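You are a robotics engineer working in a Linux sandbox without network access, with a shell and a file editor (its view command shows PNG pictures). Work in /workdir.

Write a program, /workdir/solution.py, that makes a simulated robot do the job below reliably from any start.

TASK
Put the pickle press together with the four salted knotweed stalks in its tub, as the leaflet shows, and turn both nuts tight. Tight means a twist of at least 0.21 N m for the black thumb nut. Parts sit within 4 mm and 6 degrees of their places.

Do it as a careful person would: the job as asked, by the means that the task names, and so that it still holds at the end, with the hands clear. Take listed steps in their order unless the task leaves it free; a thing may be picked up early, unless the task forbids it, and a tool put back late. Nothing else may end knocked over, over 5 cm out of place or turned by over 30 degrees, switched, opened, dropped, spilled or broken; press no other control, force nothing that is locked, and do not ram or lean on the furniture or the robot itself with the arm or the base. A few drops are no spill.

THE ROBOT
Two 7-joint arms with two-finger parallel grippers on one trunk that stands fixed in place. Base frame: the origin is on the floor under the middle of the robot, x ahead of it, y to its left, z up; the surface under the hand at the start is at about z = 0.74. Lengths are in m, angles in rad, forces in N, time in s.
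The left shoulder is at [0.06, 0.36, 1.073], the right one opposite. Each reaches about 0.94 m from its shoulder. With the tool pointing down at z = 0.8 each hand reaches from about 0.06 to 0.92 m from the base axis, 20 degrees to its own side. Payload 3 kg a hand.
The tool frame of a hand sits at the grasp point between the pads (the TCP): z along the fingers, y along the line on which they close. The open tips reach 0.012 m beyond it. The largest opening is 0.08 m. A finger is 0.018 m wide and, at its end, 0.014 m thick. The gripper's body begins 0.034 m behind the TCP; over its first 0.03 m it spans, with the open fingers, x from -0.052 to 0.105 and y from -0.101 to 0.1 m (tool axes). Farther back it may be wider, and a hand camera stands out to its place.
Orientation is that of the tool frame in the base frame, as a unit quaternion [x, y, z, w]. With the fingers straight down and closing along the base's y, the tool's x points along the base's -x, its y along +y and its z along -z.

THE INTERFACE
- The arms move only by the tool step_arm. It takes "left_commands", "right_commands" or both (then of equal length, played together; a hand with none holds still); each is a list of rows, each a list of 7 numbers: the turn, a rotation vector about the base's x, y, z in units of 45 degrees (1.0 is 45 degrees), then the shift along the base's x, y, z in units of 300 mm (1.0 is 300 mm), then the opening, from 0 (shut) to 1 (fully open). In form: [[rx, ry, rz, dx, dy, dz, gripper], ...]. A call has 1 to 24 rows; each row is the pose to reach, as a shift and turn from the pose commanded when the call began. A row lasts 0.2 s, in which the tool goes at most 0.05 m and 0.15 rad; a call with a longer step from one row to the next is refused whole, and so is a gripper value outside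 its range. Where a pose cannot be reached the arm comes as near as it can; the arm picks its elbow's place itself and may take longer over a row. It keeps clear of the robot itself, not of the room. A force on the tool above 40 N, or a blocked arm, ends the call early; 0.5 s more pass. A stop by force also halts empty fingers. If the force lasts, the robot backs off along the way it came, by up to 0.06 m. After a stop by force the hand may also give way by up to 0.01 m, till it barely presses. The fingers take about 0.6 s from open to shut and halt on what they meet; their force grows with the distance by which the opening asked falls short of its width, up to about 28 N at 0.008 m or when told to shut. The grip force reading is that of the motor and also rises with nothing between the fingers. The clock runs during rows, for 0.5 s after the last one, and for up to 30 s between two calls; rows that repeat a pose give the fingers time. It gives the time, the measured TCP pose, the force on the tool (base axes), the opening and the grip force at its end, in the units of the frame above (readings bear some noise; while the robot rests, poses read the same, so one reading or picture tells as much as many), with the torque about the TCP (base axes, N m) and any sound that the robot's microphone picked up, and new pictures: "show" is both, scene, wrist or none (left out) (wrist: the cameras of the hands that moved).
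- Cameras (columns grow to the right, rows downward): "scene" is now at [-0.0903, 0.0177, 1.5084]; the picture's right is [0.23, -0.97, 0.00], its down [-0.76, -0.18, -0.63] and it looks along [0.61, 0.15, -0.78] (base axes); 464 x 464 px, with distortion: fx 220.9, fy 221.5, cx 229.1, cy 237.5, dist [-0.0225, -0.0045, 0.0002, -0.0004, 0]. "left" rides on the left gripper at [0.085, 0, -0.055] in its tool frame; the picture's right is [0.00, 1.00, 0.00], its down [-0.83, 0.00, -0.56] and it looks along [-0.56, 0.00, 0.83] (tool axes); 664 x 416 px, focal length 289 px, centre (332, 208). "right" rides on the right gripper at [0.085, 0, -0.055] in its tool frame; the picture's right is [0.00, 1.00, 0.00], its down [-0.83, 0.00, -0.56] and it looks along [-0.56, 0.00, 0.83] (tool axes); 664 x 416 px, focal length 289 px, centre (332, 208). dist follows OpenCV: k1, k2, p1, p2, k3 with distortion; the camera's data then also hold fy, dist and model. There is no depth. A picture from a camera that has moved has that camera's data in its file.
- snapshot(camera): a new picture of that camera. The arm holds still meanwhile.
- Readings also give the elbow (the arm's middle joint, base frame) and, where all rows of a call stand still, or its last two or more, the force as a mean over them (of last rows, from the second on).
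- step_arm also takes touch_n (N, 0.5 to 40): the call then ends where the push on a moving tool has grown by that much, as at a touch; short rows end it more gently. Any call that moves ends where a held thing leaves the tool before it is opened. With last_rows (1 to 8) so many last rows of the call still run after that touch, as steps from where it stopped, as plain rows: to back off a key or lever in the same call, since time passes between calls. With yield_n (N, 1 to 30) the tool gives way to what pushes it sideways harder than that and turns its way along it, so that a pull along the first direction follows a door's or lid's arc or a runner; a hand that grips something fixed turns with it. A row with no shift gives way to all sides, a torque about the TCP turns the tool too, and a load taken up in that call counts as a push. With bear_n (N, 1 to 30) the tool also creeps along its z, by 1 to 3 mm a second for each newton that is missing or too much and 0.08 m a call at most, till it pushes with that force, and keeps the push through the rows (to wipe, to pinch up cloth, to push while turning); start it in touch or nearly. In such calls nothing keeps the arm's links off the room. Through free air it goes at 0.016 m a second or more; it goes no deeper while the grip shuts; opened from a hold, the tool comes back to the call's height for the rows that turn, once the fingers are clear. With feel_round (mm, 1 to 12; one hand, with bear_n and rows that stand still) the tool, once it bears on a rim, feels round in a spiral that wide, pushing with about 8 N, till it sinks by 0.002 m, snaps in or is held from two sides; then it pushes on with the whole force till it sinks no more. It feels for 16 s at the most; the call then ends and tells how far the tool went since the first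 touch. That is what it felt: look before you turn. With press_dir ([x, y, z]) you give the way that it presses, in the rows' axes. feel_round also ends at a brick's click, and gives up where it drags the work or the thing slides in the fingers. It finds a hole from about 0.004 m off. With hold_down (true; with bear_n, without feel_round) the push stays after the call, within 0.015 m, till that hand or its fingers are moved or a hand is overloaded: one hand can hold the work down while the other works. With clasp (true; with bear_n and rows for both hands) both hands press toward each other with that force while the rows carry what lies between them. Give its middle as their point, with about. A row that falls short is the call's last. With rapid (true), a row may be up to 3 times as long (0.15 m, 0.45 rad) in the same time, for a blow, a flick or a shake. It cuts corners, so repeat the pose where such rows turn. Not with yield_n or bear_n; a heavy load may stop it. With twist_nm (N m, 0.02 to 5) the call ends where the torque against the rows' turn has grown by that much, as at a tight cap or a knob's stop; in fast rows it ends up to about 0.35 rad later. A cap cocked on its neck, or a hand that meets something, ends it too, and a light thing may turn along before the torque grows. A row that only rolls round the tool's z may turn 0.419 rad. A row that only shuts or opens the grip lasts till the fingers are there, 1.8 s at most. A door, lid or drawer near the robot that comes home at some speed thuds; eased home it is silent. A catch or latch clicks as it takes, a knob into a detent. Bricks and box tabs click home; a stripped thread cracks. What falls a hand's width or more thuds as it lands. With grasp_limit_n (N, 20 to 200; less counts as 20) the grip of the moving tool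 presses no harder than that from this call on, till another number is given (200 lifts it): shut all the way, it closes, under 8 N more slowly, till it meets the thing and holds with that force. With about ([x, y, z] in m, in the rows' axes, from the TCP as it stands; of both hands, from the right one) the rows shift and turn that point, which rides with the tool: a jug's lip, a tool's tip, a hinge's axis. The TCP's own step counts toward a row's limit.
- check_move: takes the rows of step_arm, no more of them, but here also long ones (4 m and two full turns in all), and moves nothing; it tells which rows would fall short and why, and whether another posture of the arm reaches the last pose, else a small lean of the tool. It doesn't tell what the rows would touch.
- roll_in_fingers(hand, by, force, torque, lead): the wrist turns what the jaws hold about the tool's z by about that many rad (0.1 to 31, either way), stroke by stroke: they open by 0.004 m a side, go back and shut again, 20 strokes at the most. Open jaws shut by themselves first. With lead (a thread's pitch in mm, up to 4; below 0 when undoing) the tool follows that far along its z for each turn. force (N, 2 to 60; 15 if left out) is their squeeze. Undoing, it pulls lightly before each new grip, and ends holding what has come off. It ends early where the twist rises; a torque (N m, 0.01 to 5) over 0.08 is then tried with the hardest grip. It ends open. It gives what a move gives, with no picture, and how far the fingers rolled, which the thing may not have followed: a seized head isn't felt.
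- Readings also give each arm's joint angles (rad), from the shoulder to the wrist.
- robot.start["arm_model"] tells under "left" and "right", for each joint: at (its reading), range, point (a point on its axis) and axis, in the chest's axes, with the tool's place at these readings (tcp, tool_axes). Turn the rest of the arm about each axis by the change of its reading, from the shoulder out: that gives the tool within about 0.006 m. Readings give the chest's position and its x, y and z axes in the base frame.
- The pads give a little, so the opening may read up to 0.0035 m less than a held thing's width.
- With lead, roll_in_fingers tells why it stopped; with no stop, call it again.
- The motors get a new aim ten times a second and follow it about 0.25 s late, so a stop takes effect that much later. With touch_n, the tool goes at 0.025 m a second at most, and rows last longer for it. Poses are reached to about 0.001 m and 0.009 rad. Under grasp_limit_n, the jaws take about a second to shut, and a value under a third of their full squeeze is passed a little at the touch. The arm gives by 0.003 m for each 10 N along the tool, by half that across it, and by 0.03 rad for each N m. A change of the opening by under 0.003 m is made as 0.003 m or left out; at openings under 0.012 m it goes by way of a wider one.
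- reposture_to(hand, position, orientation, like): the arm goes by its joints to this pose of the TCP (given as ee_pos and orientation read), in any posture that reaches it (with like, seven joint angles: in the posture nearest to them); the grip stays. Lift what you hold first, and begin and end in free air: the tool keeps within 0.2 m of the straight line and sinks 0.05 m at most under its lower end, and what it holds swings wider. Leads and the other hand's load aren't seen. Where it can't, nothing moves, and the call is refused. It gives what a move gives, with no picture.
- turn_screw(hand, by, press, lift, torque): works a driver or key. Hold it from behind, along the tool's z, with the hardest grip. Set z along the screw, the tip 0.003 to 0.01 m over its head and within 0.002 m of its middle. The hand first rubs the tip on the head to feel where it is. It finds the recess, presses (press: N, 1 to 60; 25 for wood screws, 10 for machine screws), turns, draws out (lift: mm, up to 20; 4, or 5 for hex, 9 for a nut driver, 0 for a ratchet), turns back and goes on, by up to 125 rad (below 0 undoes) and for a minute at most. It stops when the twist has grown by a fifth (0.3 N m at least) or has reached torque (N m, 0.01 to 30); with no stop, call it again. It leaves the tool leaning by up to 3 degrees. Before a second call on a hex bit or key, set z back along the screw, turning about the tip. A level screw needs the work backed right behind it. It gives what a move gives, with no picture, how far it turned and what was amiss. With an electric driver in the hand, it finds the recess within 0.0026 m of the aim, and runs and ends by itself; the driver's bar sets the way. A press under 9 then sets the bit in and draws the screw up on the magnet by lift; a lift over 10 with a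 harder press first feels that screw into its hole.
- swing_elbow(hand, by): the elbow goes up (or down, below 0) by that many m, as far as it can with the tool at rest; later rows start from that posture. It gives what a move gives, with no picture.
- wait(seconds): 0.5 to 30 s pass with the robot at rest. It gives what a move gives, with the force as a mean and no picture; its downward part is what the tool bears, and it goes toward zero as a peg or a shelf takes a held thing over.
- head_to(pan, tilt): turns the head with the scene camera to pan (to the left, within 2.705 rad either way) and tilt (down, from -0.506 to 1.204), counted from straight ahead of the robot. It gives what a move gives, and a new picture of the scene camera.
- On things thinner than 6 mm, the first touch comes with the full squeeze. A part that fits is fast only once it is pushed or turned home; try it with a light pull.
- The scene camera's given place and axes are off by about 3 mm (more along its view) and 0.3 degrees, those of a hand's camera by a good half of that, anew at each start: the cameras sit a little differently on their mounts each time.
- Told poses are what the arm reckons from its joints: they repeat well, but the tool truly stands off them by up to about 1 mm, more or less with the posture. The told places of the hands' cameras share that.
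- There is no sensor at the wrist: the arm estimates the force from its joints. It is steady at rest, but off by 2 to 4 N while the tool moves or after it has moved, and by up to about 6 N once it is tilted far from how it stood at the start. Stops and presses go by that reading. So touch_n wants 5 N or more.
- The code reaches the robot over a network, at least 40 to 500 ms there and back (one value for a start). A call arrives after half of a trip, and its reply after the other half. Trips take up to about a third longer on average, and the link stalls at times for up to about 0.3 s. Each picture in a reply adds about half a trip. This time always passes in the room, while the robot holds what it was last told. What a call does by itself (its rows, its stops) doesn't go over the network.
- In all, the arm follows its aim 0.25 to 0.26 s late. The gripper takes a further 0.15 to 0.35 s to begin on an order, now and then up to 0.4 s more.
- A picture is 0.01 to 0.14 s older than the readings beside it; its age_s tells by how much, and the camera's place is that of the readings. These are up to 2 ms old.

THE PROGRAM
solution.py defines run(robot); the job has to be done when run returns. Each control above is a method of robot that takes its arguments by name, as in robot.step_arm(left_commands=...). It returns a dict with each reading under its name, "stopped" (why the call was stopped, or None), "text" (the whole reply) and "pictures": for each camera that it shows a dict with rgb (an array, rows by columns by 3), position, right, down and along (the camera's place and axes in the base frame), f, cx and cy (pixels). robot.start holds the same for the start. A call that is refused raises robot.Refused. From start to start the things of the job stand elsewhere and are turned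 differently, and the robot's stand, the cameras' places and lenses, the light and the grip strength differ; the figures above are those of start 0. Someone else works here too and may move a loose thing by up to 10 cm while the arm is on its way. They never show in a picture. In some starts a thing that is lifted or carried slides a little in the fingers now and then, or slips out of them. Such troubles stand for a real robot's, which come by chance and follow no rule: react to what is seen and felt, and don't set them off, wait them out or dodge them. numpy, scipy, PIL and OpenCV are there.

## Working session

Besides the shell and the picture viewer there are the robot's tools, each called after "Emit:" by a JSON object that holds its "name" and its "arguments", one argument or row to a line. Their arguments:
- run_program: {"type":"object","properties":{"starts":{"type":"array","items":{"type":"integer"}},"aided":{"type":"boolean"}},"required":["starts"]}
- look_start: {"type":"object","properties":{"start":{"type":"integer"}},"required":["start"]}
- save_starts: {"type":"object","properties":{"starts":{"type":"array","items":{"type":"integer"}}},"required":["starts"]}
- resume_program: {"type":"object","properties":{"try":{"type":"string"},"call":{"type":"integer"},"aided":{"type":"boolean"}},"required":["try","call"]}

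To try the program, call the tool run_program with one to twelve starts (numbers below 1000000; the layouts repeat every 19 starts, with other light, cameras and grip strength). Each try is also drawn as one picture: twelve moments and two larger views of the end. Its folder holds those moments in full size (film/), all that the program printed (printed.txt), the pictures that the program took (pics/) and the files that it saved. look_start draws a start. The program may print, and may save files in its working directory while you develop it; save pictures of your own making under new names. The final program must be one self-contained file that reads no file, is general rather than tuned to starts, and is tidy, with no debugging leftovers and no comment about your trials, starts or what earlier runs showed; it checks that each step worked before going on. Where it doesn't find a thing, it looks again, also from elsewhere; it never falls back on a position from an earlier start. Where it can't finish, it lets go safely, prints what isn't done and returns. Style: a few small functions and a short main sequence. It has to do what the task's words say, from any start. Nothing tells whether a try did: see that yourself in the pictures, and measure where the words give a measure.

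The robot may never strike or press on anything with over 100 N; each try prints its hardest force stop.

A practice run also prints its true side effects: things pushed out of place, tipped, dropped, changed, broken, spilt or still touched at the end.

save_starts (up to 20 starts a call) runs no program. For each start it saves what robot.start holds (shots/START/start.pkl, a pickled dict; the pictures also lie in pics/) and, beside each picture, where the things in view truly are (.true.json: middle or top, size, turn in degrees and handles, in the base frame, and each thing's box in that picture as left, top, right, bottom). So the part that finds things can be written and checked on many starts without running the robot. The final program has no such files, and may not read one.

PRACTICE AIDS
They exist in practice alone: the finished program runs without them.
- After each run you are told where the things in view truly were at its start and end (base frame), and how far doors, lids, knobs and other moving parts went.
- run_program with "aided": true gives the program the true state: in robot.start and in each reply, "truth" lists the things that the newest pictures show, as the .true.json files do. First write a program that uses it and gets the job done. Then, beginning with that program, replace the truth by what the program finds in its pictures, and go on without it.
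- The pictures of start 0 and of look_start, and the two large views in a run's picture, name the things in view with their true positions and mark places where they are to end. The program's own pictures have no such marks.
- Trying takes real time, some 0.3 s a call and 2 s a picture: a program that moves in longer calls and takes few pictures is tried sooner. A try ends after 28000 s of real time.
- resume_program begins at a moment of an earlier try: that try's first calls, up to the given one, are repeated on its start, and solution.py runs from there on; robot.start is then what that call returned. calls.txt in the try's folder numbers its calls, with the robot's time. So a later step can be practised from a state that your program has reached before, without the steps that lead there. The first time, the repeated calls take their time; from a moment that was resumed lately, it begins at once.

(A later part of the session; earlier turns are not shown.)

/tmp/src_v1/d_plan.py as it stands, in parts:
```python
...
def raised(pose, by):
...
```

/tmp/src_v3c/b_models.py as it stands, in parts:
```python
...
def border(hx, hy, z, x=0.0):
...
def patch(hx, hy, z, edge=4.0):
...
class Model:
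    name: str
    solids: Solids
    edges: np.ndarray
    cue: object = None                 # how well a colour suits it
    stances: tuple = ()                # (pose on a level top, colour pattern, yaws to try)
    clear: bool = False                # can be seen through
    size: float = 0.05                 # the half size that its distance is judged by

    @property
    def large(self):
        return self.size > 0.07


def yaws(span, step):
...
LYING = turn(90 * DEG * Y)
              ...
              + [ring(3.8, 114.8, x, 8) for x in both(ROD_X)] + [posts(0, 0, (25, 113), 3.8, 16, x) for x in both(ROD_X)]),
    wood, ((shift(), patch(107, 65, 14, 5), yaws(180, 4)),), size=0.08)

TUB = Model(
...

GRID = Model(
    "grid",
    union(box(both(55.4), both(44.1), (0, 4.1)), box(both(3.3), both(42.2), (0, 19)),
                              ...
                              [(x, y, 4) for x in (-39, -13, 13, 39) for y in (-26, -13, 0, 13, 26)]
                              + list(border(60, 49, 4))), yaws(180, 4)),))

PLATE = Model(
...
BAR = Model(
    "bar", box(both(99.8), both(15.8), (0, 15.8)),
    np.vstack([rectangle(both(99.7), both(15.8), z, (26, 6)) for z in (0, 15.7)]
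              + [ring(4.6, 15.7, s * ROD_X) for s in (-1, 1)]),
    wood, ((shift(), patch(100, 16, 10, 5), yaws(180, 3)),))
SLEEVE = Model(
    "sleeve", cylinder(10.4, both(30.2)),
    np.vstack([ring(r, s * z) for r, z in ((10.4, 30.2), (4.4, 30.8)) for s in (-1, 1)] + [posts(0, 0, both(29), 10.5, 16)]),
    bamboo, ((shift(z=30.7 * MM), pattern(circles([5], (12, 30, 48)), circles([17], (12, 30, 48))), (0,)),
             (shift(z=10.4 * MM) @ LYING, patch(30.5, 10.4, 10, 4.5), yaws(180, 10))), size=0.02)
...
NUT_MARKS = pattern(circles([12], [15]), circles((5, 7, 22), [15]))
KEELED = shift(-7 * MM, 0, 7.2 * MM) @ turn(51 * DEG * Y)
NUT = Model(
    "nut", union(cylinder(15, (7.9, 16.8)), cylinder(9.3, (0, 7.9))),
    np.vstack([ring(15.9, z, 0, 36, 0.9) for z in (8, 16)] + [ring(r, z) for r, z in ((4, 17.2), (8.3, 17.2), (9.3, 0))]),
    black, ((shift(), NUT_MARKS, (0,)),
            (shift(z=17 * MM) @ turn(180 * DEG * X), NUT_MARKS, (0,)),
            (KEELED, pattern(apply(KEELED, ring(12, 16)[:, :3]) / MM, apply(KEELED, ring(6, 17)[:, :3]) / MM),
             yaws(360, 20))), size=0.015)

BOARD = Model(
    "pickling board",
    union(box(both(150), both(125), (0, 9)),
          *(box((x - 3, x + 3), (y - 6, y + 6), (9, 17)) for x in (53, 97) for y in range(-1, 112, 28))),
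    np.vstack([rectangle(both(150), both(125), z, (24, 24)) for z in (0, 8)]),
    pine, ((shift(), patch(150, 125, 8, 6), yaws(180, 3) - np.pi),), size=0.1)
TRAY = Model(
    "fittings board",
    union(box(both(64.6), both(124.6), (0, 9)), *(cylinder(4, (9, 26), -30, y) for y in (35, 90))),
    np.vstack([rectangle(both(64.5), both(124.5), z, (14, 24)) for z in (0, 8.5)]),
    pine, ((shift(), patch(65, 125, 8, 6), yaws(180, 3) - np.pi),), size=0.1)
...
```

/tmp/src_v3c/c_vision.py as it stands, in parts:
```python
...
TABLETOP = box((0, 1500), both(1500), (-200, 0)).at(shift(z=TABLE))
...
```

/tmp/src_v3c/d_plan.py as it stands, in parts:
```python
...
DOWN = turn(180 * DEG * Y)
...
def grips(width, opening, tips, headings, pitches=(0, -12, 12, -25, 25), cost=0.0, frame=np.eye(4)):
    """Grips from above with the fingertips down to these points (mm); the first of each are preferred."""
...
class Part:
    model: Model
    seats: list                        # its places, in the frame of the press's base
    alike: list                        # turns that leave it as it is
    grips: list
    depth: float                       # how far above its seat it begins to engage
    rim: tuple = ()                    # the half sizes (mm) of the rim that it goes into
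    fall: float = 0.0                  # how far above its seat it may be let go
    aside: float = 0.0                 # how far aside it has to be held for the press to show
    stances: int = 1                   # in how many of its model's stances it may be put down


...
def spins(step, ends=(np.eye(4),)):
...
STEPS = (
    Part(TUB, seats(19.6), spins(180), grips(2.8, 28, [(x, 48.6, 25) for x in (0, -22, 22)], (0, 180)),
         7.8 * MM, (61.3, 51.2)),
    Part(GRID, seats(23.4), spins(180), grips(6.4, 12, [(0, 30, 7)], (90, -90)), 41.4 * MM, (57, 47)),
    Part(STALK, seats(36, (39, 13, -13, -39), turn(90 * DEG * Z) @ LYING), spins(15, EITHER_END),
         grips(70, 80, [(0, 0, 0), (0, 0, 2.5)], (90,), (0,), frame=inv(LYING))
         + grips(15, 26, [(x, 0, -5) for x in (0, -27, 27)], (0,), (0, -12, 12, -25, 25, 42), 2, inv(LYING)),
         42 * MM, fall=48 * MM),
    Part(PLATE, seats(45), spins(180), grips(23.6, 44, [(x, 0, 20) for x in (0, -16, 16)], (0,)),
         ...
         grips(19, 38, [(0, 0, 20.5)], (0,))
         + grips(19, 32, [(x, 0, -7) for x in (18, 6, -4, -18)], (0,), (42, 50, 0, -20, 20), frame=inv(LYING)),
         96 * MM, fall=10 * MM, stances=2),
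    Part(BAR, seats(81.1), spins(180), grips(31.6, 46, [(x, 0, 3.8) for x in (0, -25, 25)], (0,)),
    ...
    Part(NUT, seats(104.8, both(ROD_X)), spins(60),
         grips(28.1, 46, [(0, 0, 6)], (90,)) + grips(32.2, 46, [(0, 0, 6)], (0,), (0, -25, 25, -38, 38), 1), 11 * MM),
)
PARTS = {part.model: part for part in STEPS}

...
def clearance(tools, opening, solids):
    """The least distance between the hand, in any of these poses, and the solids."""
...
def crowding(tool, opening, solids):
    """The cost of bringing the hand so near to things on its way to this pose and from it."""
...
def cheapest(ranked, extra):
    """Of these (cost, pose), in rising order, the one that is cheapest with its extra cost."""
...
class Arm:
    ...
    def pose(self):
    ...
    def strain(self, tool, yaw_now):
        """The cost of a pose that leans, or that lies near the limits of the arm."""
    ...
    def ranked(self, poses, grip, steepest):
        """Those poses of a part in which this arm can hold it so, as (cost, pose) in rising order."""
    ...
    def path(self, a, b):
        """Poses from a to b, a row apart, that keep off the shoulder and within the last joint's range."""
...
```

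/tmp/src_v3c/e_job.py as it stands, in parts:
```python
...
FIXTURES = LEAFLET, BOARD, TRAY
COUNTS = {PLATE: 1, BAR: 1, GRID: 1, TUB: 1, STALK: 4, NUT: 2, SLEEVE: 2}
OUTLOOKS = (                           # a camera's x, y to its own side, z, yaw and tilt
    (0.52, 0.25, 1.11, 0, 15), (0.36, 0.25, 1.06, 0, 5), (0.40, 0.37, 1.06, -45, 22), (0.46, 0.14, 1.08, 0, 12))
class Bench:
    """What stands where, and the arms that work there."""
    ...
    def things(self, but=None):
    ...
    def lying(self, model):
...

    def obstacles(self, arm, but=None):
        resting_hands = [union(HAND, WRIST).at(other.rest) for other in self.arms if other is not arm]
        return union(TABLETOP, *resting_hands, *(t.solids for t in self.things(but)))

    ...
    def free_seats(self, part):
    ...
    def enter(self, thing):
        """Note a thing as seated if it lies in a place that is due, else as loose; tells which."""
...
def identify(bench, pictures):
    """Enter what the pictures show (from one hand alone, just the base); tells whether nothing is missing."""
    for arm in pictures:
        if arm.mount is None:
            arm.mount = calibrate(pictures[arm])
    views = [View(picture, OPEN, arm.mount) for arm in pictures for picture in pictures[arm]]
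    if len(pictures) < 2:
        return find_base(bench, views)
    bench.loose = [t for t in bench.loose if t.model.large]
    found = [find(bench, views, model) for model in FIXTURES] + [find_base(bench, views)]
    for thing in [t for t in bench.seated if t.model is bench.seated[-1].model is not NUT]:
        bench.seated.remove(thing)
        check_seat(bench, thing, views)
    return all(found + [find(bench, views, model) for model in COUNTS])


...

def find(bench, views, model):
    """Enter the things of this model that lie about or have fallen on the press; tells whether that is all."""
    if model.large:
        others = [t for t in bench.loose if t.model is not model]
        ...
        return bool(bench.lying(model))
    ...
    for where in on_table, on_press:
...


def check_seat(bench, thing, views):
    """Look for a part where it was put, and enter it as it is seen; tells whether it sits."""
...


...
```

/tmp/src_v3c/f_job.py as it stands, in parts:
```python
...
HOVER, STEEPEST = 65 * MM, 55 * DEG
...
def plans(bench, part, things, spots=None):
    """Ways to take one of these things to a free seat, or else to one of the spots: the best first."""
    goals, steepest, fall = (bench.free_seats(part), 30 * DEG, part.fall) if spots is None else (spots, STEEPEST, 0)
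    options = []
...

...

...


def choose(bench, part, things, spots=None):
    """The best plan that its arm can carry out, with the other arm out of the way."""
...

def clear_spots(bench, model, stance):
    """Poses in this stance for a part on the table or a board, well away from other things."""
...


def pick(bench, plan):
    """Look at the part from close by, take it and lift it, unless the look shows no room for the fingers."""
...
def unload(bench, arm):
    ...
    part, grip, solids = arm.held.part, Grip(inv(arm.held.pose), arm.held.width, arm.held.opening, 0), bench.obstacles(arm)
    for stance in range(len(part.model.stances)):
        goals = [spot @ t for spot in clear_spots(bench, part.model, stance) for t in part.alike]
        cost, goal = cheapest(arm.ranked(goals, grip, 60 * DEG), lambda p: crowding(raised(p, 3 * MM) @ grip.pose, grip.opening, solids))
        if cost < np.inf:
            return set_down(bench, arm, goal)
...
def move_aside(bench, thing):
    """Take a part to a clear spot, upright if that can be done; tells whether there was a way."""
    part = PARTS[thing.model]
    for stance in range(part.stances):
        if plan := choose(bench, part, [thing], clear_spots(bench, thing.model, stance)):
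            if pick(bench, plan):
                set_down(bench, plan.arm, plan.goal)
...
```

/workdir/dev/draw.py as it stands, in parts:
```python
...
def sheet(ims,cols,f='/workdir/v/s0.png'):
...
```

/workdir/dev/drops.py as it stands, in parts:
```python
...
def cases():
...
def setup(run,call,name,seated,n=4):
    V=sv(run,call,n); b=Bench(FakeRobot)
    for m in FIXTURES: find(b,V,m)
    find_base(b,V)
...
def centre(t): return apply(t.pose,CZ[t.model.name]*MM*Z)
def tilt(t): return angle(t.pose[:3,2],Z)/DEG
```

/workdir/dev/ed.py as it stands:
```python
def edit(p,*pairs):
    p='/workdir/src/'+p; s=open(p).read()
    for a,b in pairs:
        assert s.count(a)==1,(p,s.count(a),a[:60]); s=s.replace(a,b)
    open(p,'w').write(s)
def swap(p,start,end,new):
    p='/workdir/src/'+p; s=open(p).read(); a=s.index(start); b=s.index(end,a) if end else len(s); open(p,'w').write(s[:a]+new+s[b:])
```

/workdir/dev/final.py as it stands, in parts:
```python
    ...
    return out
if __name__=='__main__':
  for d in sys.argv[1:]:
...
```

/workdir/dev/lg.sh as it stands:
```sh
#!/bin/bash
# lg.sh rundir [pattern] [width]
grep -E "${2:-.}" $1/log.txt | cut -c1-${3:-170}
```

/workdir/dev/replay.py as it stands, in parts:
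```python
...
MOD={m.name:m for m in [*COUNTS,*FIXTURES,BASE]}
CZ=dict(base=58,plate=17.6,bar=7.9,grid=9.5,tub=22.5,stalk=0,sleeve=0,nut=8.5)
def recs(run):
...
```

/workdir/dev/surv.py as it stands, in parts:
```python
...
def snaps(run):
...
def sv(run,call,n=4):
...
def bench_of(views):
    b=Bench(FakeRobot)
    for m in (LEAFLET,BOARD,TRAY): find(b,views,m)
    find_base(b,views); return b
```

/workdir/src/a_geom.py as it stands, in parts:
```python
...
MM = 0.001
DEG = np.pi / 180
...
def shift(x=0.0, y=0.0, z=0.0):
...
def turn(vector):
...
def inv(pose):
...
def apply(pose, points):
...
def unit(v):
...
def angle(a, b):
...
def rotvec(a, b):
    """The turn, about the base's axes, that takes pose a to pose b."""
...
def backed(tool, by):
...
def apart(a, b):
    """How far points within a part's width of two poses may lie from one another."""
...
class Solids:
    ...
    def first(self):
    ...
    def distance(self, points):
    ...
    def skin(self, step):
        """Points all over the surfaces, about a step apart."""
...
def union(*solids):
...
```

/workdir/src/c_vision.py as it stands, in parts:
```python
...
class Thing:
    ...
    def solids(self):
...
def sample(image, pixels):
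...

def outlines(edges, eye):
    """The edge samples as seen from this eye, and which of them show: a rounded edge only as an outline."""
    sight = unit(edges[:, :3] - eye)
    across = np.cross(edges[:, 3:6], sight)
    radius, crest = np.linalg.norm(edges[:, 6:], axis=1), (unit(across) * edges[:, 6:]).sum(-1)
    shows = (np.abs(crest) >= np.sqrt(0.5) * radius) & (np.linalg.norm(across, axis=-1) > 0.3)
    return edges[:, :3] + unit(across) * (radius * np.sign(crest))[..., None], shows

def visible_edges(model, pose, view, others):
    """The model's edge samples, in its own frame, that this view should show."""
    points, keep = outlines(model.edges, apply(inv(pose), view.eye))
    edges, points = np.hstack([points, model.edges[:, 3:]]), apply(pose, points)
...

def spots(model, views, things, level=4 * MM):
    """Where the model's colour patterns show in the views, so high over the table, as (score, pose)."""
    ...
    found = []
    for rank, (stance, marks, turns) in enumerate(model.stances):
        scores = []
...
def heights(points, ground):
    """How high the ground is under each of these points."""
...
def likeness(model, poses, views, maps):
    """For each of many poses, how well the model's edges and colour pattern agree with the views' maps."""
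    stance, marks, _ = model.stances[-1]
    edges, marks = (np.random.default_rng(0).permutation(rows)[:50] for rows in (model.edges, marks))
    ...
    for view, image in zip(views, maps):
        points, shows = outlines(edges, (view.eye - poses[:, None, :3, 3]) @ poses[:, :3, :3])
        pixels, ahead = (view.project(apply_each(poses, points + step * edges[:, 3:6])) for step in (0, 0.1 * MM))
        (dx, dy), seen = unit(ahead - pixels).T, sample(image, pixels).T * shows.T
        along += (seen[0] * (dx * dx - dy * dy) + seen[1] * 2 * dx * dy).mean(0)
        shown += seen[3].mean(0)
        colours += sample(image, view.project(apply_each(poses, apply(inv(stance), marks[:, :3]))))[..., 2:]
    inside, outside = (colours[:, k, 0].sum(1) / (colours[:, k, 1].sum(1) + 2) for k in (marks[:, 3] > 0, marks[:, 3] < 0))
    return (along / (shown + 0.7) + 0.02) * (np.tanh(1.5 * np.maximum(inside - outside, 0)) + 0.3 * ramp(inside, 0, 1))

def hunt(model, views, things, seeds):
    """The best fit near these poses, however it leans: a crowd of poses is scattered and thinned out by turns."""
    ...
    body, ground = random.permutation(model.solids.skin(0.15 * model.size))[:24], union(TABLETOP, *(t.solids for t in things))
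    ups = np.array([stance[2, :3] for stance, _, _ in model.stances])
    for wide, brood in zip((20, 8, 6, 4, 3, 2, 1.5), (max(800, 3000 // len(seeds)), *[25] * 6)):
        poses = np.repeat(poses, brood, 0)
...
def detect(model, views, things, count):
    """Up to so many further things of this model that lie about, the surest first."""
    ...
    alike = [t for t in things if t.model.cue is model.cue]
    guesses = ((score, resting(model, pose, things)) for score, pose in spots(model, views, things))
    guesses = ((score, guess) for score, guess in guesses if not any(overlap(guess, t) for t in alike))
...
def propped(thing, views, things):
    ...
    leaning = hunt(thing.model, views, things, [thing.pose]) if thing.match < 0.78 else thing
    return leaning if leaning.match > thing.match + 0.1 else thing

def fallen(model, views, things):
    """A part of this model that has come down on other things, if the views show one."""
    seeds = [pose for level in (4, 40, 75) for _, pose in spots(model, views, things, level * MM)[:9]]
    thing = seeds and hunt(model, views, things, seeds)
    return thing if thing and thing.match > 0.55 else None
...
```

```bash
cd /workdir && cat > /tmp/e.py <<'E'
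exec(open('dev/ed.py').read())
edit('e_job.py',
('''    def obstacles(self''','''    def missing(self, model):
        return COUNTS[model] - sum(t.model is model for t in self.things())

    def obstacles(self'''),
('''    return all(found + [find(bench, views, model) for model in COUNTS])
''','''    find_parts(bench, views, thorough=len(views) == 2 * len(OUTLOOKS))
    return all(found) and not any(map(bench.missing, COUNTS))
'''),
('found = [find(bench, views, model) for model in FIXTURES]','found = [find_fixture(bench, views, model) for model in FIXTURES]'))
swap('e_job.py','def find(bench','def check_seat(','''def find_fixture(bench, views, model):
    others = [t for t in bench.loose if t.model is not model]
    bench.loose = others + (detect(model, views, others, 1) or bench.lying(model))
    return bool(bench.lying(model))


def find_parts(bench, views, thorough):
    """Enter the parts that lie about and, if thorough, those that have fallen on other things."""
    for model in filter(bench.missing, COUNTS):
        bench.loose += detect(model, views, bench.things(), bench.missing(model))
    for thing in [t for t in bench.loose if not t.model.large]:
        bench.loose.remove(thing)
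        bench.enter(propped(thing, views, bench.things()))
    for model in PARTS if thorough else ():
        while bench.missing(model) and (thing := fallen(model, views, bench.things())):
            bench.enter(thing)


''')
E
python3 /tmp/e.py; sed -i 's/find(b,views,m)/find_fixture(b,views,m)/' dev/surv.py; sed -i 's/find(b,V,m)/find_fixture(b,V,m)/' dev/drops.py
cat > dev/t_drop.py <<'E'
exec(open('dev/drops.py').read())
import sys
_p=propped
def propped(t,V,T):
    t0=time.time(); r=_p(t,V,T)
    if t.match<0.78: print(f'   prop {t.model.name} {t.match:.2f}->{r.match:.2f} {apart(t.pose,r.pose)*1e3:.0f}mm {time.time()-t0:.1f}s',end='')
    return r
for run,call,name,T,seated in cases()[int(sys.argv[1])::2]:
    S=snaps(run); k=[i for i,(c,f) in enumerate(S) if c<=call][-1]
    n=4
    while n<8 and k-n>=0 and S[k-n+1][0]-S[k-n][0]<=4 and S[k-n][0]-S[k-n-1][0]<=4 and S[k-n][1].split('_')[1]!=S[k-n-1][1].split('_')[1]: n+=2
    V,b=setup(run,call,name,0,4); M=MOD[name]; t0=time.time()
    for s in b.free_seats(PARTS[M]):
        if any(np.linalg.norm(apply(s,CZ[name]*MM*Z)-t[0])<0.005 for t in T): b.seated.append(Thing(M,s))
    print(run[-6:],call,name,end=':'); find_parts(b,V,True)
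    F=[t for t in b.loose if t.model is M]
    print(f' {time.time()-t0:.0f}s',[(round(min(np.linalg.norm(centre(t)-x[0]) for x in T)*1e3),round(t.match,2)) for t in F],[m.name for m in COUNTS if b.missing(m)],flush=True)
E
(OMP_NUM_THREADS=1 python3 dev/t_drop.py 0 > /tmp/o0 2>&1 & OMP_NUM_THREADS=1 python3 dev/t_drop.py 1 > /tmp/o1 2>&1; wait); cat /tmp/o0 /tmp/o1 | sort
```

```text
start0 107 grid:   prop nut 0.67->0.67 0mm 1.9s   prop sleeve 0.69->0.69 0mm 1.9s 8s [(4, np.float64(0.82))] []
start0 240 stalk:   prop nut 0.65->0.65 0mm 2.1s   prop sleeve 0.71->0.71 0mm 2.4s 8s [(2, np.float64(0.86))] []
start0 286 plate:   prop plate 0.75->0.75 0mm 2.4s   prop nut 0.66->0.66 0mm 2.0s   prop sleeve 0.70->0.70 0mm 2.4s 10s [(1, np.float64(0.75))] []
start0 364 sleeve:   prop nut 0.68->0.68 0mm 2.3s 5s [(1, np.float64(0.86))] []
start0 39 tub:   prop tub 0.63->0.86 26mm 2.3s   prop nut 0.68->0.68 0mm 1.9s   prop sleeve 0.74->0.74 0mm 1.8s 14s [(1, np.float64(0.86))] ['stalk']
start1 193 tub:   prop bar 0.71->0.71 0mm 2.1s   prop sleeve 0.75->0.75 0mm 1.5s 22s [] []
start1 312 sleeve:   prop bar 0.75->0.75 0mm 1.7s 4s [(1, np.float64(0.88))] []
start1 361 bar:   prop bar 0.77->0.77 0mm 1.7s 4s [(1, np.float64(0.77))] []
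start1 39 tub:   prop plate 0.75->0.87 3mm 2.1s   prop bar 0.71->0.71 0mm 1.9s   prop tub 0.52->0.88 24mm 2.1s 20s [(3, np.float64(0.88))] []
start1 407 nut: 1s [(1, np.float64(0.89)), (1, np.float64(0.88))] []
start2 124 grid:   prop grid 0.62->0.95 19mm 2.0s   prop stalk 0.75->0.75 0mm 1.8s 8s [(1, np.float64(0.95))] ['stalk']
start2 191 stalk: 3s [(1, np.float64(0.92)), (2, np.float64(0.85)), (1, np.float64(0.79)), (1, np.float64(0.83))] []
start2 239 stalk:   prop stalk 0.77->0.77 0mm 2.3s   prop stalk 0.69->0.69 0mm 2.1s 12s [(1, np.float64(0.77)), (1, np.float64(0.69)), (1, np.float64(0.82))] []
start2 38 tub:   prop tub 0.58->0.74 10mm 1.8s   prop stalk 0.77->0.77 0mm 1.8s 8s [(1, np.float64(0.74))] []
start2 96 grid:   prop stalk 0.73->0.73 0mm 1.9s   prop nut 0.78->0.78 0mm 1.8s 7s [(1, np.float64(0.96))] []
start3 202 stalk: 3s [(1, np.float64(0.87))] []
start3 230 stalk: 3s [(2, np.float64(0.8))] []
start3 96 stalk: 3s [(2, np.float64(0.91)), (2, np.float64(0.91)), (2, np.float64(0.88)), (1, np.float64(0.84))] []
start4 129 tub:   prop tub 0.55->0.74 6mm 1.9s   prop stalk 0.72->0.72 0mm 1.9s   prop stalk 0.71->0.71 0mm 2.0s 10s [(3, np.float64(0.74))] []
start4 213 stalk:   prop stalk 0.70->0.70 0mm 1.6s   prop stalk 0.67->0.67 0mm 2.1s 6s [(0, np.float64(0.87)), (1, np.float64(0.87)), (1, np.float64(0.7)), (0, np.float64(0.67))] []
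start4 276 stalk:   prop stalk 0.72->0.72 0mm 1.9s 5s [(0, np.float64(0.86)), (1, np.float64(0.86)), (1, np.float64(0.72))] []
start4 39 tub:   prop plate 0.71->0.71 0mm 1.9s 17s [(1, np.float64(0.79))] ['stalk']
start4 394 sleeve: 2s [(1, np.float64(0.91)), (3, np.float64(0.84))] []
start4 440 sleeve: 9s [(1, np.float64(0.94))] []
start4 508 nut: 1s [(1, np.float64(0.84)), (1, np.float64(0.83))] []
start5 166 stalk:   prop bar 0.75->0.75 0mm 1.8s 5s [(0, np.float64(0.86)), (0, np.float64(0.85)), (1, np.float64(0.83))] []
start5 348 sleeve:   prop nut 0.77->0.77 0mm 2.6s   prop sleeve 0.75->0.75 0mm 2.1s 7s [(1, np.float64(0.75))] []
start5 395 bar:   prop bar 0.63->0.63 0mm 2.5s   prop nut 0.77->0.77 0mm 2.6s 7s [(7, np.float64(0.63))] []
start5 90 grid:   prop nut 0.76->0.76 0mm 1.9s 6s [(1, np.float64(0.96))] []
start6 184 plate: 10s [(0, np.float64(0.79))] []
start7 105 grid: 11s [(1, np.float64(0.7))] []
start7 68 grid:   prop grid 0.69->0.93 31mm 1.4s 4s [(1, np.float64(0.93))] []
```

```bash
cd /workdir && cat > /tmp/a.py <<'E'
exec(open('dev/drops.py').read())
V,b=setup('025_start5',395,'bar',0,4); c=np.array((0.568,-0.031,.754))
t=detect(BAR,V,b.things(),1)[0]; print(t.match,(centre(t)-c)*1e3)
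_bf=best_fit
def best_fit(t,V,o):
    r=_bf(t,V,o); print('  ',((centre(t)-c)*1e3).round(),round(tilt(t)),'->',((centre(r)-c)*1e3).round(),round(tilt(r)),round(r.match,2)); return r
r=hunt(BAR,V,b.things(),[t.pose])
r=fallen(BAR,V,b.things())
ground=union(TABLETOP,*(t.solids for t in b.things())); print(ground.distance(apply(r.pose,BAR.solids.skin(.0075))).min())
E
python3 /tmp/a.py
```

```text
0.6318255158721551 [-3.23524716  0.34414855 -6.11301994]
   [-3.  1. -6.] 4 -> [-3.  0. -5.] 5 0.65
   [-3. -1.  1.] 4 -> [-3. -1. -2.] 10 0.72
   [-3. -3.  4.] 15 -> [-3. -1. -1.] 11 0.71
   [-3.  1.  1.] 11 -> [-3. -0. -2.] 10 0.72
   [-3.  0. -3.] 4 -> [-2. -1. -2.] 18 0.76
   [-2.  1. -4.] 9 -> [-1. -0. -2.] 20 0.79
   [-2.  1. -4.] 4 -> [-2. -0. -2.] 18 0.76
   [-4.  0. -3.] 10 -> [-3. -0. -3.] 10 0.7
-0.0010324559922080534
```

```bash
cd /workdir && sed -i 's/leaning.match > thing.match + 0.1 /leaning.match > thing.match + 0.07 /' src/c_vision.py && cat > dev/t_first.py <<'E'
exec(open('dev/drops.py').read())
import sys
_p=propped
def propped(t,V,T):
    r=_p(t,V,T)
    if t.match<0.78: print(f' {t.model.name[:3]}{t.match:.2f}'+(f'->{r.match:.2f} {_dd(t.pose,r.pose)}' if r is not t else ''),end='')
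    return r
def _dd(a,b): return f"d{((b[:3,3]-a[:3,3])*1e3).round(1)} r{(rotvec(a,b)/DEG).round(1)}"
for run in sorted(r[5:] for r in glob.glob('runs/0*_*') if r[5:8] in('019','021','024','025'))[int(sys.argv[1])::2]:
    V=sv(run,snaps(run)[3][0],4); b=bench_of(V); print(run,end=':'); find_parts(b,V,False); print('',[m.name for m in COUNTS if b.missing(m)],flush=True)
E
(OMP_NUM_THREADS=1 python3 dev/t_first.py 0 > /tmp/o0 2>&1 & OMP_NUM_THREADS=1 python3 dev/t_first.py 1 > /tmp/o1 2>&1; wait); cat /tmp/o0 /tmp/o1 | sort
```

```text
019_start19: []
019_start28: []
019_start32: bar0.74 sta0.72 sle0.75 []
019_start33: sta0.78 nut0.78 []
021_start21: sta0.70 sta0.68 []
021_start26: []
021_start29: sta0.76->0.84 d[-0.2  0.1  0.8] r[-0.5 -0.1 -0.1] []
021_start30: []
021_start32: []
021_start35: sta0.77 sta0.75 []
021_start36: []
021_start37: tub0.75 []
021_start38: sle0.72 []
021_start39: []
024_start29: []
024_start32: bar0.75 []
024_start37: tub0.76 []
024_start38: nut0.78 sle0.74 []
024_start40: tub0.76 sta0.76 []
024_start41: []
025_start0: nut0.68 sle0.72 []
025_start1: pla0.75->0.89 d[ 0.5 -0.4 -1.3] r[-0.1  0.7 -0.2] bar0.73->0.83 d[0.2 0.1 1.1] r[-0.3 -0.1  0.1] sle0.77 []
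025_start2: tub0.75 sta0.70 []
025_start3: []
025_start4: sta0.72 sta0.70 []
025_start5: bar0.75 nut0.75 sle0.78 []
025_start6: tub0.77->0.86 d[ 0.1  1.  -3. ] r[ 1.9  0.5 -0.4] []
025_start7: []
```

```bash
cd /workdir && cat > dev/t_odd.py <<'E'
exec(open('dev/drops.py').read())
import os
CASES=[('025_start0',397,'sleeve'),('025_start2',239,'stalk'),('025_start4',544,'nut'),('025_start5',395,'bar'),('025_start6',184,'plate'),('025_start7',105,'grid')]
def dump(b): return [(t.model.name,t.pose,t.spread,t in b.seated) for t in b.things()]
def load(L):
    b=Bench(FakeRobot)
    for n,p,s,seated in L:
        t=Thing(MOD[n],p,s)
        if n=='base': b.base=t
        else: (b.seated if seated else b.loose).append(t)
    return b
if not os.path.exists('dev/odd.pkl'):
    O={}
    for run,call,name in CASES:
        V,b=setup(run,call,name,0,4); M=MOD[name]
        extra={'sleeve':(0.543,-0.009,0.791),'stalk':(0.398,0.047,0.776)}.get(name)
        if extra or name=='nut':
            S=b.free_seats(PARTS[M]); b.seated.append(Thing(M,min(S,key=lambda s:np.linalg.norm(s[:3,3]-(extra or (0.3,-0.1,.85))))))
        find_parts(b,V,True); O[run]=dump(b)
    pickle.dump(O,open('dev/odd.pkl','wb'))
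O=pickle.load(open('dev/odd.pkl','rb'))
def desc(p):
    if not p: return None
    g=PARTS[p.thing.model].grips.index(p.grip); return f"{p.arm.side} g{g} cost {p.cost:.1f} lean {angle((p.start@p.grip.pose)[:3,2],-Z)/DEG:.0f},{angle((p.goal@p.grip.pose)[:3,2],-Z)/DEG:.0f}"
if __name__=='__main__':
  for run,call,name in CASES:
    b=load(O[run]); M=MOD[name]; part=PARTS[M]; t=max(b.lying(M),key=lambda t:t.pose[2,3]); t0=time.time()
    print(run,name,centre(t).round(3),round(tilt(t)),'direct',desc(next(plans(b,part,[t]),None)),'aside',[desc(next(plans(b,part,[t],clear_spots(b,M,s)),None)) for s in range(part.stances)],f'{time.time()-t0:.0f}s')
E
python3 dev/t_odd.py
```

```text
025_start0 sleeve [ 0.494 -0.132  0.75 ] 90 direct None aside [None, None] 2s
025_start2 stalk [0.424 0.009 0.799] 59 direct right g4 cost 6.0 lean 19,12 aside ['right g4 cost 4.2 lean 19,12'] 4s
025_start4 nut [ 0.28  -0.157  0.748] 180 direct None aside [None] 0s
025_start5 bar [ 0.565 -0.031  0.752] 10 direct None aside [None] 1s
025_start6 plate [0.437 0.094 0.773] 6 direct left g0 cost 0.7 lean 6,0 aside ['left g0 cost 0.6 lean 6,0'] 1s
025_start7 grid [ 0.409 -0.003  0.797] 28 direct None aside [None] 1s
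```

```bash
cd /workdir && dev/lg.sh runs/024_start38 'identify|TROUBLE|PICK' 150 | head -12; python3 - <<'E'
import pickle
r=pickle.load(open('/workdir/runs/024_start38/recs.pkl','rb')); print([(x['n'],t) for x in r for t in x['truth'] if 'grid' in t['name']][-1])
E
```

```text
[12 13s] identify True lea0.79 pic0.77 fit0.78 pla0.85 bar0.90 gri0.89 tub0.85 sta0.95 sta0.89 sta0.84 sta0.85 nut0.88 nut0.78 sle0.90 sle0.75 seated 
[15 25s] PICK tub left at [0.488 0.353 0.749] g[0] cost 0.2 lean 0,0
[40 57s] PICK grid left at [0.359 0.348 0.749] g[0] cost 1.5 lean 0,0
[50 73s] TROUBLE the grid slipped out of the fingers
[64 92s] identify False lea0.79 pic0.74 fit0.78 pla0.83 bar0.90 sta0.95 sta0.87 sta0.85 sta0.84 nut0.88 nut0.77 sle0.91 sle0.71 seated 1 | plateerr[-0
[70 106s] identify False lea0.79 pic0.74 fit0.72 pla0.82 bar0.83 sta0.95 sta0.87 sta0.82 sta0.85 nut0.84 nut0.72 sle0.90 sle0.76 seated 1 | 
[76 124s] identify False lea0.80 pic0.75 fit0.71 pla0.78 bar0.86 sta0.91 sta0.81 sta0.84 sta0.80 nut0.83 nut0.72 sle0.88 sle0.78 seated 1 | 
[76 124s] TROUBLE no grid can be taken
[88 154s] identify False lea0.81 pic0.74 fit0.77 pla0.82 bar0.90 sta0.94 sta0.87 sta0.85 sta0.81 nut0.89 nut0.78 sle0.89 sle0.71 seated 1 | plateerr[-
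[94 170s] identify False lea0.80 pic0.74 fit0.72 pla0.82 bar0.84 sta0.94 sta0.85 sta0.85 sta0.83 nut0.86 nut0.73 sle0.89 sle0.76 seated 1 | 
[100 187s] identify False lea0.81 pic0.74 fit0.70 pla0.77 bar0.86 sta0.91 sta0.84 sta0.84 sta0.83 nut0.84 nut0.73 sle0.85 sle0.81 seated 1 | 
[100 187s] TROUBLE no grid can be taken
(43, {'name': 'drain grid', 'centre': [0.359, 0.35, 0.758], 'size': [0.111, 0.089, 0.019], 'yaw': -88.0, 'tilt': 0, 'foot_top_z': [0.749, 0.768]})
```

```bash
cd /workdir && cat > /tmp/e.py <<'E'
exec(open('dev/ed.py').read())
edit('b_models.py',
('''GRID = Model(
''','''ON_EDGE = shift(0, 6 * MM, 44.1 * MM) @ turn(90 * DEG * X)
GRID = Model(
'''),
('''                              + list(border(60, 49, 4))), yaws(180, 4)),))''','''                              + list(border(60, 49, 4))), yaws(180, 4)),
            (ON_EDGE, patch(55, 6, 88, 3.5), yaws(360, 8))))'''),
('''            (shift(z=17 * MM) @ turn(180 * DEG * X), NUT_MARKS, (0,)),
''',''),
('''             yaws(360, 20))), size=0.015)''','''             yaws(360, 20)),
            (shift(z=17 * MM) @ turn(180 * DEG * X), NUT_MARKS, (0,))), size=0.015)'''))
edit('c_vision.py',('stance, marks, _ = model.stances[-1]','stance, marks, _ = model.stances[model in (SLEEVE, NUT)]'))
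edit('d_plan.py',
('''    stances: int = 1                   # in how many of its model's stances it may be put down
''','''    rests: tuple = ()                  # poses to put it down in where it cannot be put down in its first stance
'''),
('''grips(6.4, 12, [(0, 30, 7)], (90, -90)), 41.4 * MM, (57, 47)),''','''
         grips(6.4, 12, [(0, 30, 5.5)], (90, -90)) + grips(6.4, 12, [(0, 28, 8)], (90, -90), (42, -42), 3)
         + grips(6.4, 12, [(52, y, 5.5) for y in (0, -28, 28)], (90,), (0, -25, 25), 4),
         41.4 * MM, (57, 47)),'''),
('''frame=inv(LYING)),
         96 * MM, fall=10 * MM, stances=2),''','''frame=inv(LYING))
         + grips(60, 76, [(0, 0, -5)], (90,), (0, -25, 25), 2, inv(LYING)),
         96 * MM, fall=10 * MM, rests=(SLEEVE.stances[1][0],)),'''),
('''         grips(28.1, 46, [(0, 0, 6)], (90,)) + grips(32.2, 46, [(0, 0, 6)], (0,), (0, -25, 25, -38, 38), 1), 11 * MM),''',
'''         grips(28.1, 46, [(0, 0, 6)], (90,)) + grips(32.2, 46, [(0, 0, 6)], (0,), (0, -25, 25, -38, 38), 1)
         + grips(32.2, 46, [(0, 0, -14.5)], (0,), (-30,), 1, DOWN),
         11 * MM, rests=(KEELED, shift(z=45 * MM) @ turn(72 * DEG * Y))),'''))
edit('d_plan.py',('spins(180), \n','spins(180),\n'))
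swap('f_job.py','def clear_spots(','def pick(','''def clear_spots(bench, model):
    """For each way to put a part down, the best first: its poses on the table or a board, well away from other things."""
    boards = [t for t in bench.loose if t.model in (BOARD, TRAY)]
    ground = union(TABLETOP, *(t.solids.first() for t in boards))
    pegs, others = (union(*(t.solids for t in bench.things() if t not in skip)) for skip in ([], boards))
    skin = model.solids.skin(0.3 * model.size)
    for rest in (model.stances[0][0], *PARTS[model].rests):
        found = []
        for k, (x, y) in enumerate(itertools.product(np.arange(-0.05, 0.2, 0.025), np.arange(-0.4, 0.41, 0.025))):
            pose = shift(*bench.base.pose[:2, 3] + (x, y)) @ turn(137.5 * DEG * k * Z) @ rest
            under = heights(apply(pose, skin * (1 + 6 * MM / model.size)), ground)
            pose = raised(pose, under.max())
            if np.ptp(under) < MM and pegs.distance(apply(raised(pose, 8 * MM), skin)).min() > 7 * MM:
                found.append((0.1 * np.hypot(x, y) - min(others.distance(apply(pose, skin)).min(), 0.07), pose))
        yield [pose for _, pose in sorted(found, key=lambda spot: spot[0])[:50]]


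''')
edit('f_job.py',
('(spots, STEEPEST, 0)','(spots, 80 * DEG, 0)'),
('''    for stance in range(len(part.model.stances)):
        goals = [spot @ t for spot in clear_spots(bench, part.model, stance) for t in part.alike]
        cost, goal = cheapest(arm.ranked(goals, grip, 60 * DEG), lambda p: crowding(raised(p, 3 * MM) @ grip.pose, grip.opening, solids))
''','''    for spots in clear_spots(bench, part.model):
        goals = arm.ranked([spot @ t for spot in spots for t in part.alike], grip, 80 * DEG)
        cost, goal = cheapest(goals, lambda p: crowding(raised(p, 3 * MM) @ grip.pose, grip.opening, solids))
'''),
('''    part = PARTS[thing.model]
    for stance in range(part.stances):
        if plan := choose(bench, part, [thing], clear_spots(bench, thing.model, stance)):
''','''    for spots in clear_spots(bench, thing.model):
        if plan := choose(bench, PARTS[thing.model], [thing], spots):
'''))
E
python3 /tmp/e.py
sed -i "s/\[desc(next(plans(b,part,\[t\],clear_spots(b,M,s)),None)) for s in range(part.stances)\]/[desc(next(plans(b,part,[t],s),None)) for s in clear_spots(b,M)]/; s/('025_start7',105,'grid')\]/('025_start7',105,'grid'),('024_start38',76,'grid')]/; s/setup(run,call,name,0,4)/setup(run,call,name,0,8 if call==76 else 4)/" dev/t_odd.py; rm dev/odd.pkl; python3 dev/t_odd.py
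```

```text
025_start0 sleeve [ 0.494 -0.132  0.75 ] 90 direct None aside [None, 'right g25 cost 3.0 lean 0,0'] 4s
025_start2 stalk [0.424 0.009 0.799] 59 direct right g4 cost 6.0 lean 19,12 aside ['right g4 cost 4.2 lean 19,12'] 5s
025_start4 nut [ 0.28  -0.157  0.748] 180 direct None aside [None, None, 'left g10 cost 16.6 lean 30,78'] 1s
025_start5 bar [ 0.565 -0.031  0.752] 10 direct None aside [None] 0s
025_start6 plate [0.437 0.094 0.773] 6 direct left g0 cost 0.7 lean 6,0 aside ['left g0 cost 0.6 lean 6,0'] 0s
025_start7 grid [0.287 0.088 0.791] 75 direct None aside ['right g12 cost 10.2 lean 33,42'] 1s
024_start38 grid [0.288 0.441 0.793] 74 direct None aside ['right g16 cost 14.0 lean 49,25'] 0s
```

```bash
cd /workdir && cat > /tmp/e.py <<'E'
exec(open('dev/ed.py').read())
edit('c_vision.py',
('''        (dx, dy), seen = unit(ahead - pixels).T, sample(image, pixels).T * shows.T
        along += (seen[0] * (dx * dx - dy * dy) + seen[1] * 2 * dx * dy).mean(0)
        shown += seen[3].mean(0)
''','''        (dx, dy), seen = unit(ahead - pixels).T, sample(image, pixels).T * shows.T
        doubled = np.array([dx * dx - dy * dy, 2 * dx * dy])
        edge_on = np.linalg.norm((doubled * shows.T).sum(1), axis=0) > 0.9 * shows.sum(1)
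        along += (seen[:2] * doubled).sum(0).mean(0) * ~edge_on
        shown += seen[3].mean(0)
'''))
E
python3 /tmp/e.py
cat > /tmp/a.py <<'E'
exec(open('dev/drops.py').read())
ims=[]
for run,call,n in [('024_start38',64,4),('024_start38',76,8),('025_start7',105,4),('025_start7',136,8)]:
    V,b=setup(run,call,'grid',0,n); others=[t.solids for t in b.things() if not t.model.clear]
    print(run,n,[(round(s,2),p[:3,3].round(2).tolist(),round(p[2,2])) for s,p in spots(GRID,V,b.things())[:6]])
    D=detect(GRID,V,b.things(),1); print(' detect',[(centre(t).round(3),round(tilt(t)),round(t.match,2)) for t in D])
    t=fallen(GRID,V,b.things()); print(' fallen',t and (centre(t).round(3),round(tilt(t)),round(t.match,2)))
    if n==8 and '38' in run: ims=[cv2.resize(np.clip(v.image[...,::-1],0,255).astype(np.uint8),(498,312)) for v in V[:4]]
draw.sheet(ims,4,'/workdir/v/s0.png')
E
python3 /tmp/a.py
```

```text
024_start38 4 [(np.float32(0.9), [0.49, 0.12, 0.79], 0), (np.float32(0.9), [0.31, -0.02, 0.79], 0), (np.float32(0.9), [0.31, 0.09, 0.79], 0), (np.float32(0.89), [0.49, 0.14, 0.79], 0), (np.float32(0.89), [0.29, 0.13, 0.79], 0), (np.float32(0.89), [0.31, 0.05, 0.79], 0)]
 detect [(array([0.288, 0.087, 0.793]), 74, np.float64(0.74))]
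 fallen (array([0.282, 0.192, 0.79 ]), 106, np.float64(0.83))
024_start38 8 [(np.float32(0.87), [0.49, 0.12, 0.79], 0), (np.float32(0.86), [0.31, 0.04, 0.79], 0), (np.float32(0.86), [0.31, 0.02, 0.79], 0), (np.float32(0.86), [0.31, 0.45, 0.79], 0), (np.float32(0.85), [0.31, 0.05, 0.79], 0), (np.float32(0.85), [0.31, 0.43, 0.79], 0)]
 detect [(array([0.288, 0.441, 0.793]), 74, np.float64(0.89))]
 fallen None
025_start7 4 [(np.float32(0.9), [0.29, 0.16, 0.79], 0), (np.float32(0.89), [0.31, 0.09, 0.79], 0), (np.float32(0.89), [0.29, 0.13, 0.79], 0), (np.float32(0.88), [0.29, 0.21, 0.79], 0), (np.float32(0.88), [0.31, 0.19, 0.79], 0), (np.float32(0.88), [0.29, 0.23, 0.79], 0)]
 detect [(array([0.289, 0.186, 0.795]), 76, np.float64(0.91))]
 fallen (array([0.281, 0.225, 0.79 ]), 106, np.float64(0.89))
025_start7 8 [(np.float32(0.87), [0.24, -0.02, 0.79], 0), (np.float32(0.87), [0.29, 0.45, 0.79], 0), (np.float32(0.86), [0.31, 0.43, 0.79], 0), (np.float32(0.84), [0.24, -0.06, 0.79], 0), (np.float32(0.82), [0.35, 0.5, 0.79], 0), (np.float32(0.81), [0.68, 0.52, 0.79], 0)]
 detect [(array([0.288, 0.432, 0.796]), 74, np.float64(0.92))]
 fallen (array([ 0.385, -0.003,  0.809]), 27, np.float64(0.6))
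```

View /workdir/v/s0.png

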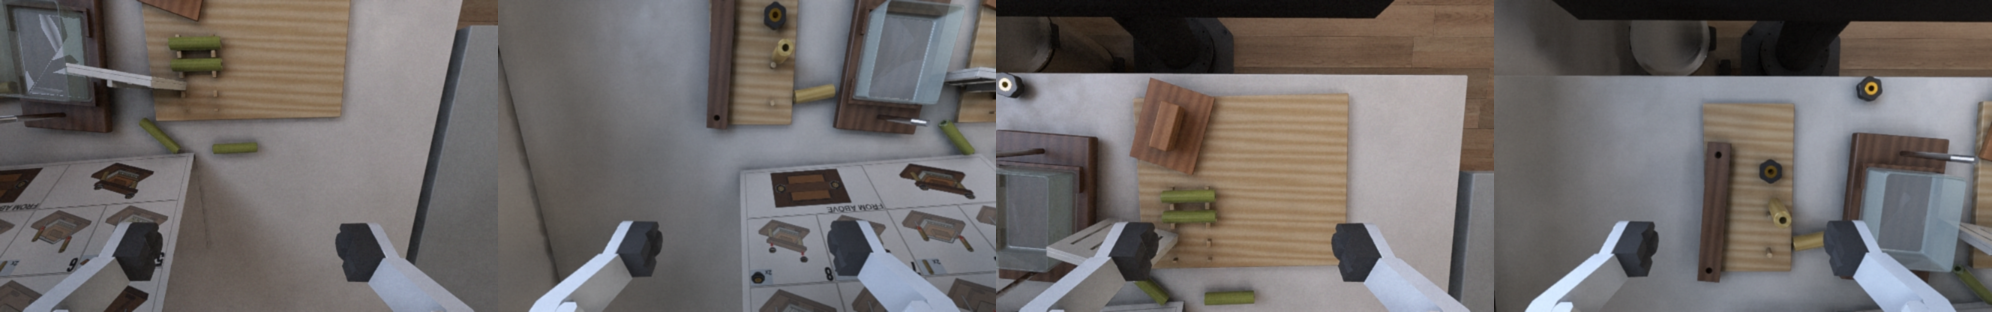

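```bash
cd /workdir && cat > /tmp/e.py <<'E'
exec(open('dev/ed.py').read())
edit('b_models.py',
('''ON_EDGE = shift(0, 6 * MM, 44.1 * MM) @ turn(90 * DEG * X)
''',''),
('''yaws(180, 4)),
            (ON_EDGE, patch(55, 6, 88, 3.5), yaws(360, 8))))''','''yaws(180, 4)),),
    rare=((shift(0, 6 * MM, 44 * MM) @ turn(90 * DEG * X), patch(55, 6, 88, 3.5), yaws(360, 8)),))'''),
('''    clear: bool = False ''','''    rare: tuple = ()                   # stances that are only tried for a thing that is missing
    clear: bool = False '''))
edit('c_vision.py',
('''        doubled = np.array([dx * dx - dy * dy, 2 * dx * dy])
        edge_on = np.linalg.norm((doubled * shows.T).sum(1), axis=0) > 0.9 * shows.sum(1)
        along += (seen[:2] * doubled).sum(0).mean(0) * ~edge_on
''','''        along += (seen[0] * (dx * dx - dy * dy) + seen[1] * 2 * dx * dy).mean(0)
'''),
('''def outlines(edges, eye):
    """The edge samples as seen from this eye, and which of them show: a rounded edge only as an outline."""
''','''def outlines(model, edges, eye):
    """The edge samples as seen from this eye, and which of them count: a rounded edge only as an outline,
    and none of a flat thing that is seen edge on."""
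    half = model.solids.half[0]
    faces = (np.abs(unit(eye)) @ (half.min() / half))[..., None].reshape(np.shape(eye)[:-2] + (1,)) > 0.3
'''),
('''(np.linalg.norm(across, axis=-1) > 0.3)
''','''(np.linalg.norm(across, axis=-1) > 0.3) & faces
'''),
('outlines(model.edges, apply','outlines(model, model.edges, apply'),
('outlines(edges, (view.eye','outlines(model, edges, (view.eye'),
('''[..., None].reshape(np.shape(eye)[:-2] + (1,)) > 0.3''',''' > 0.3'''),
('''    faces = (np.abs(unit(eye)) @ (half.min() / half)) > 0.3''','''    faces = np.abs(unit(eye)) @ (half.min() / half) > 0.3'''),
('def spots(model, views, things, level=4 * MM):','def spots(model, stances, views, things, level=4 * MM):'),
('in enumerate(model.stances):','in enumerate(stances):'),
('in spots(model, views, things))','in spots(model, model.stances, views, things))'),
('for stance, _, _ in model.stances])','for stance, _, _ in model.stances + model.rare])'),
('(max(800, 3000 // len(seeds)), *[25] * 6)','(min(3000, 25000 // len(seeds)), *[25] * 6)'),
('''    seeds = [pose for level in (4, 40, 75) for _, pose in spots(model, views, things, level * MM)[:9]]
''','''    seeds = [pose for stance, level in itertools.product(model.stances + model.rare, (4, 40, 75))
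             for _, pose in spots(model, [stance], views, things, level * MM)[:8]]
'''))
E
python3 /tmp/e.py; sed -i 's/spots(GRID,V/spots(GRID,GRID.stances,V/' /tmp/a.py; python3 /tmp/a.py | grep -v '^02'
```

```text
 detect []
 fallen None
 detect []
 fallen (array([0.486, 0.137, 0.796]), 81, np.float64(0.64))
 detect []
 fallen (array([ 0.409, -0.003,  0.797]), 28, np.float64(0.7))
 detect []
 fallen (array([ 0.409, -0.002,  0.797]), 28, np.float64(0.68))
```

```bash
cd /workdir && rm dev/odd.pkl; python3 dev/t_odd.py | tail -2; cat > /tmp/a.py <<'E'
__name__='x'; exec(open('dev/t_odd.py').read())
for run in ('025_start7','024_start38'):
  b=load(O[run]); t=b.lying(GRID)[0]; part=PARTS[GRID]; print(run,(inv(b.base.pose)@t.pose).round(3)[:3])
  for i,g in enumerate(part.grips):
    for arm in b.arms[:1]:
        o=[]
        for a in part.alike:
            tool=t.pose@a@g.pose
            o.append(f"lean{angle(tool[:3,2],-Z)/DEG:.0f} cl{clearance([tool],g.opening,b.obstacles(arm))*1e3:.1f}/{clearance([tool],g.opening,b.obstacles(arm,t))*1e3:.1f} s{min(x.strain(tool,0) for x in b.arms):.1f}")
        if any('cl-' not in x for x in o): print(' ',i,o)
E
python3 /tmp/a.py
```

```text
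025_start7 grid [ 0.409 -0.003  0.797] 28 direct None aside ['left g17 cost 7.9 lean 28,0'] 1s
024_start38 grid [0.495 0.13  0.795] 84 direct None aside [None] 0s
025_start7 [[ 0.889  0.009  0.458 -0.028]
 [-0.006  1.    -0.008  0.001]
 [-0.458  0.004  0.889  0.048]]
  17 ['lean28 cl-2.7/-2.7 s1.3', 'lean28 cl1.4/4.5 s1.3']
  18 ['lean37 cl-1.6/-1.6 s2.2', 'lean36 cl1.4/3.5 s2.1']
  19 ['lean36 cl-2.4/-2.4 s2.4', 'lean37 cl1.2/4.6 s2.2']
  20 ['lean28 cl-2.8/-2.8 s1.4', 'lean28 cl1.4/4.0 s1.3']
  21 ['lean37 cl-1.9/-1.9 s2.2', 'lean36 cl1.2/4.1 s2.1']
  22 ['lean36 cl-2.3/-2.3 s2.8', 'lean37 cl1.4/2.6 s2.3']
024_start38 [[-0.047  0.095 -0.994 -0.013]
 [-0.996 -0.083  0.039 -0.137]
 [-0.079  0.992  0.099  0.055]]
  10 ['lean42 cl2.4/9.4 s3.4', 'lean126 cl-99.8/-99.8 sinf']
  13 ['lean42 cl2.4/1000.0 s2.8', 'lean126 cl-99.8/-99.8 sinf']
```

```bash
cd /workdir && cat > /tmp/a.py <<'E'
__name__='x'; exec(open('dev/t_odd.py').read())
b=load(O['024_start38']); t=b.lying(GRID)[0]; part=PARTS[GRID]; S=next(clear_spots(b,GRID)); print(len(S))
for i in (10,13):
    g=part.grips[i]
    for arm in b.arms:
        st=arm.ranked([t.pose@a for a in part.alike],g,STEEPEST); en=arm.ranked([s@a for s in S for a in part.alike],g,80*DEG)
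        print(i,arm.side,[(round(c,1),crowding(p@g.pose,g.opening,b.obstacles(arm)),[round(clearance([q],g.opening,b.obstacles(arm))*1e3,1) for q in (raised(p@g.pose,.012),raised(p@g.pose,.04),backed(p@g.pose,.025))]) for c,p in st],[(round(c,1),round(clearance([p@g.pose],g.opening,b.obstacles(arm,t))*1e3,1)) for c,p in en[:4]])
E
python3 /tmp/a.py
```

```text
40
10 left [(np.float64(3.4), inf, [np.float64(0.6), np.float64(11.9), np.float64(4.6)])] [(np.float64(2.7), np.float64(8.2)), (np.float64(2.7), np.float64(8.2)), (np.float64(2.7), np.float64(8.3)), (np.float64(2.7), np.float64(8.3))]
10 right [(np.float64(5.6), inf, [np.float64(0.6), np.float64(11.9), np.float64(4.6)])] [(np.float64(2.7), np.float64(8.0)), (np.float64(2.7), np.float64(8.0)), (np.float64(2.7), np.float64(8.0)), (np.float64(2.7), np.float64(8.0))]
13 left [(np.float64(2.8), inf, [np.float64(0.6), np.float64(11.9), np.float64(8.1)])] [(np.float64(2.8), np.float64(-2.2)), (np.float64(2.8), np.float64(-2.4)), (np.float64(2.9), np.float64(-2.1)), (np.float64(2.9), np.float64(-11.5))]
13 right [(np.float64(5.3), inf, [np.float64(0.6), np.float64(11.9), np.float64(8.1)])] [(np.float64(2.8), np.float64(-11.5)), (np.float64(2.8), np.float64(-11.5)), (np.float64(2.8), np.float64(-11.5)), (np.float64(2.8), np.float64(-11.5))]
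```

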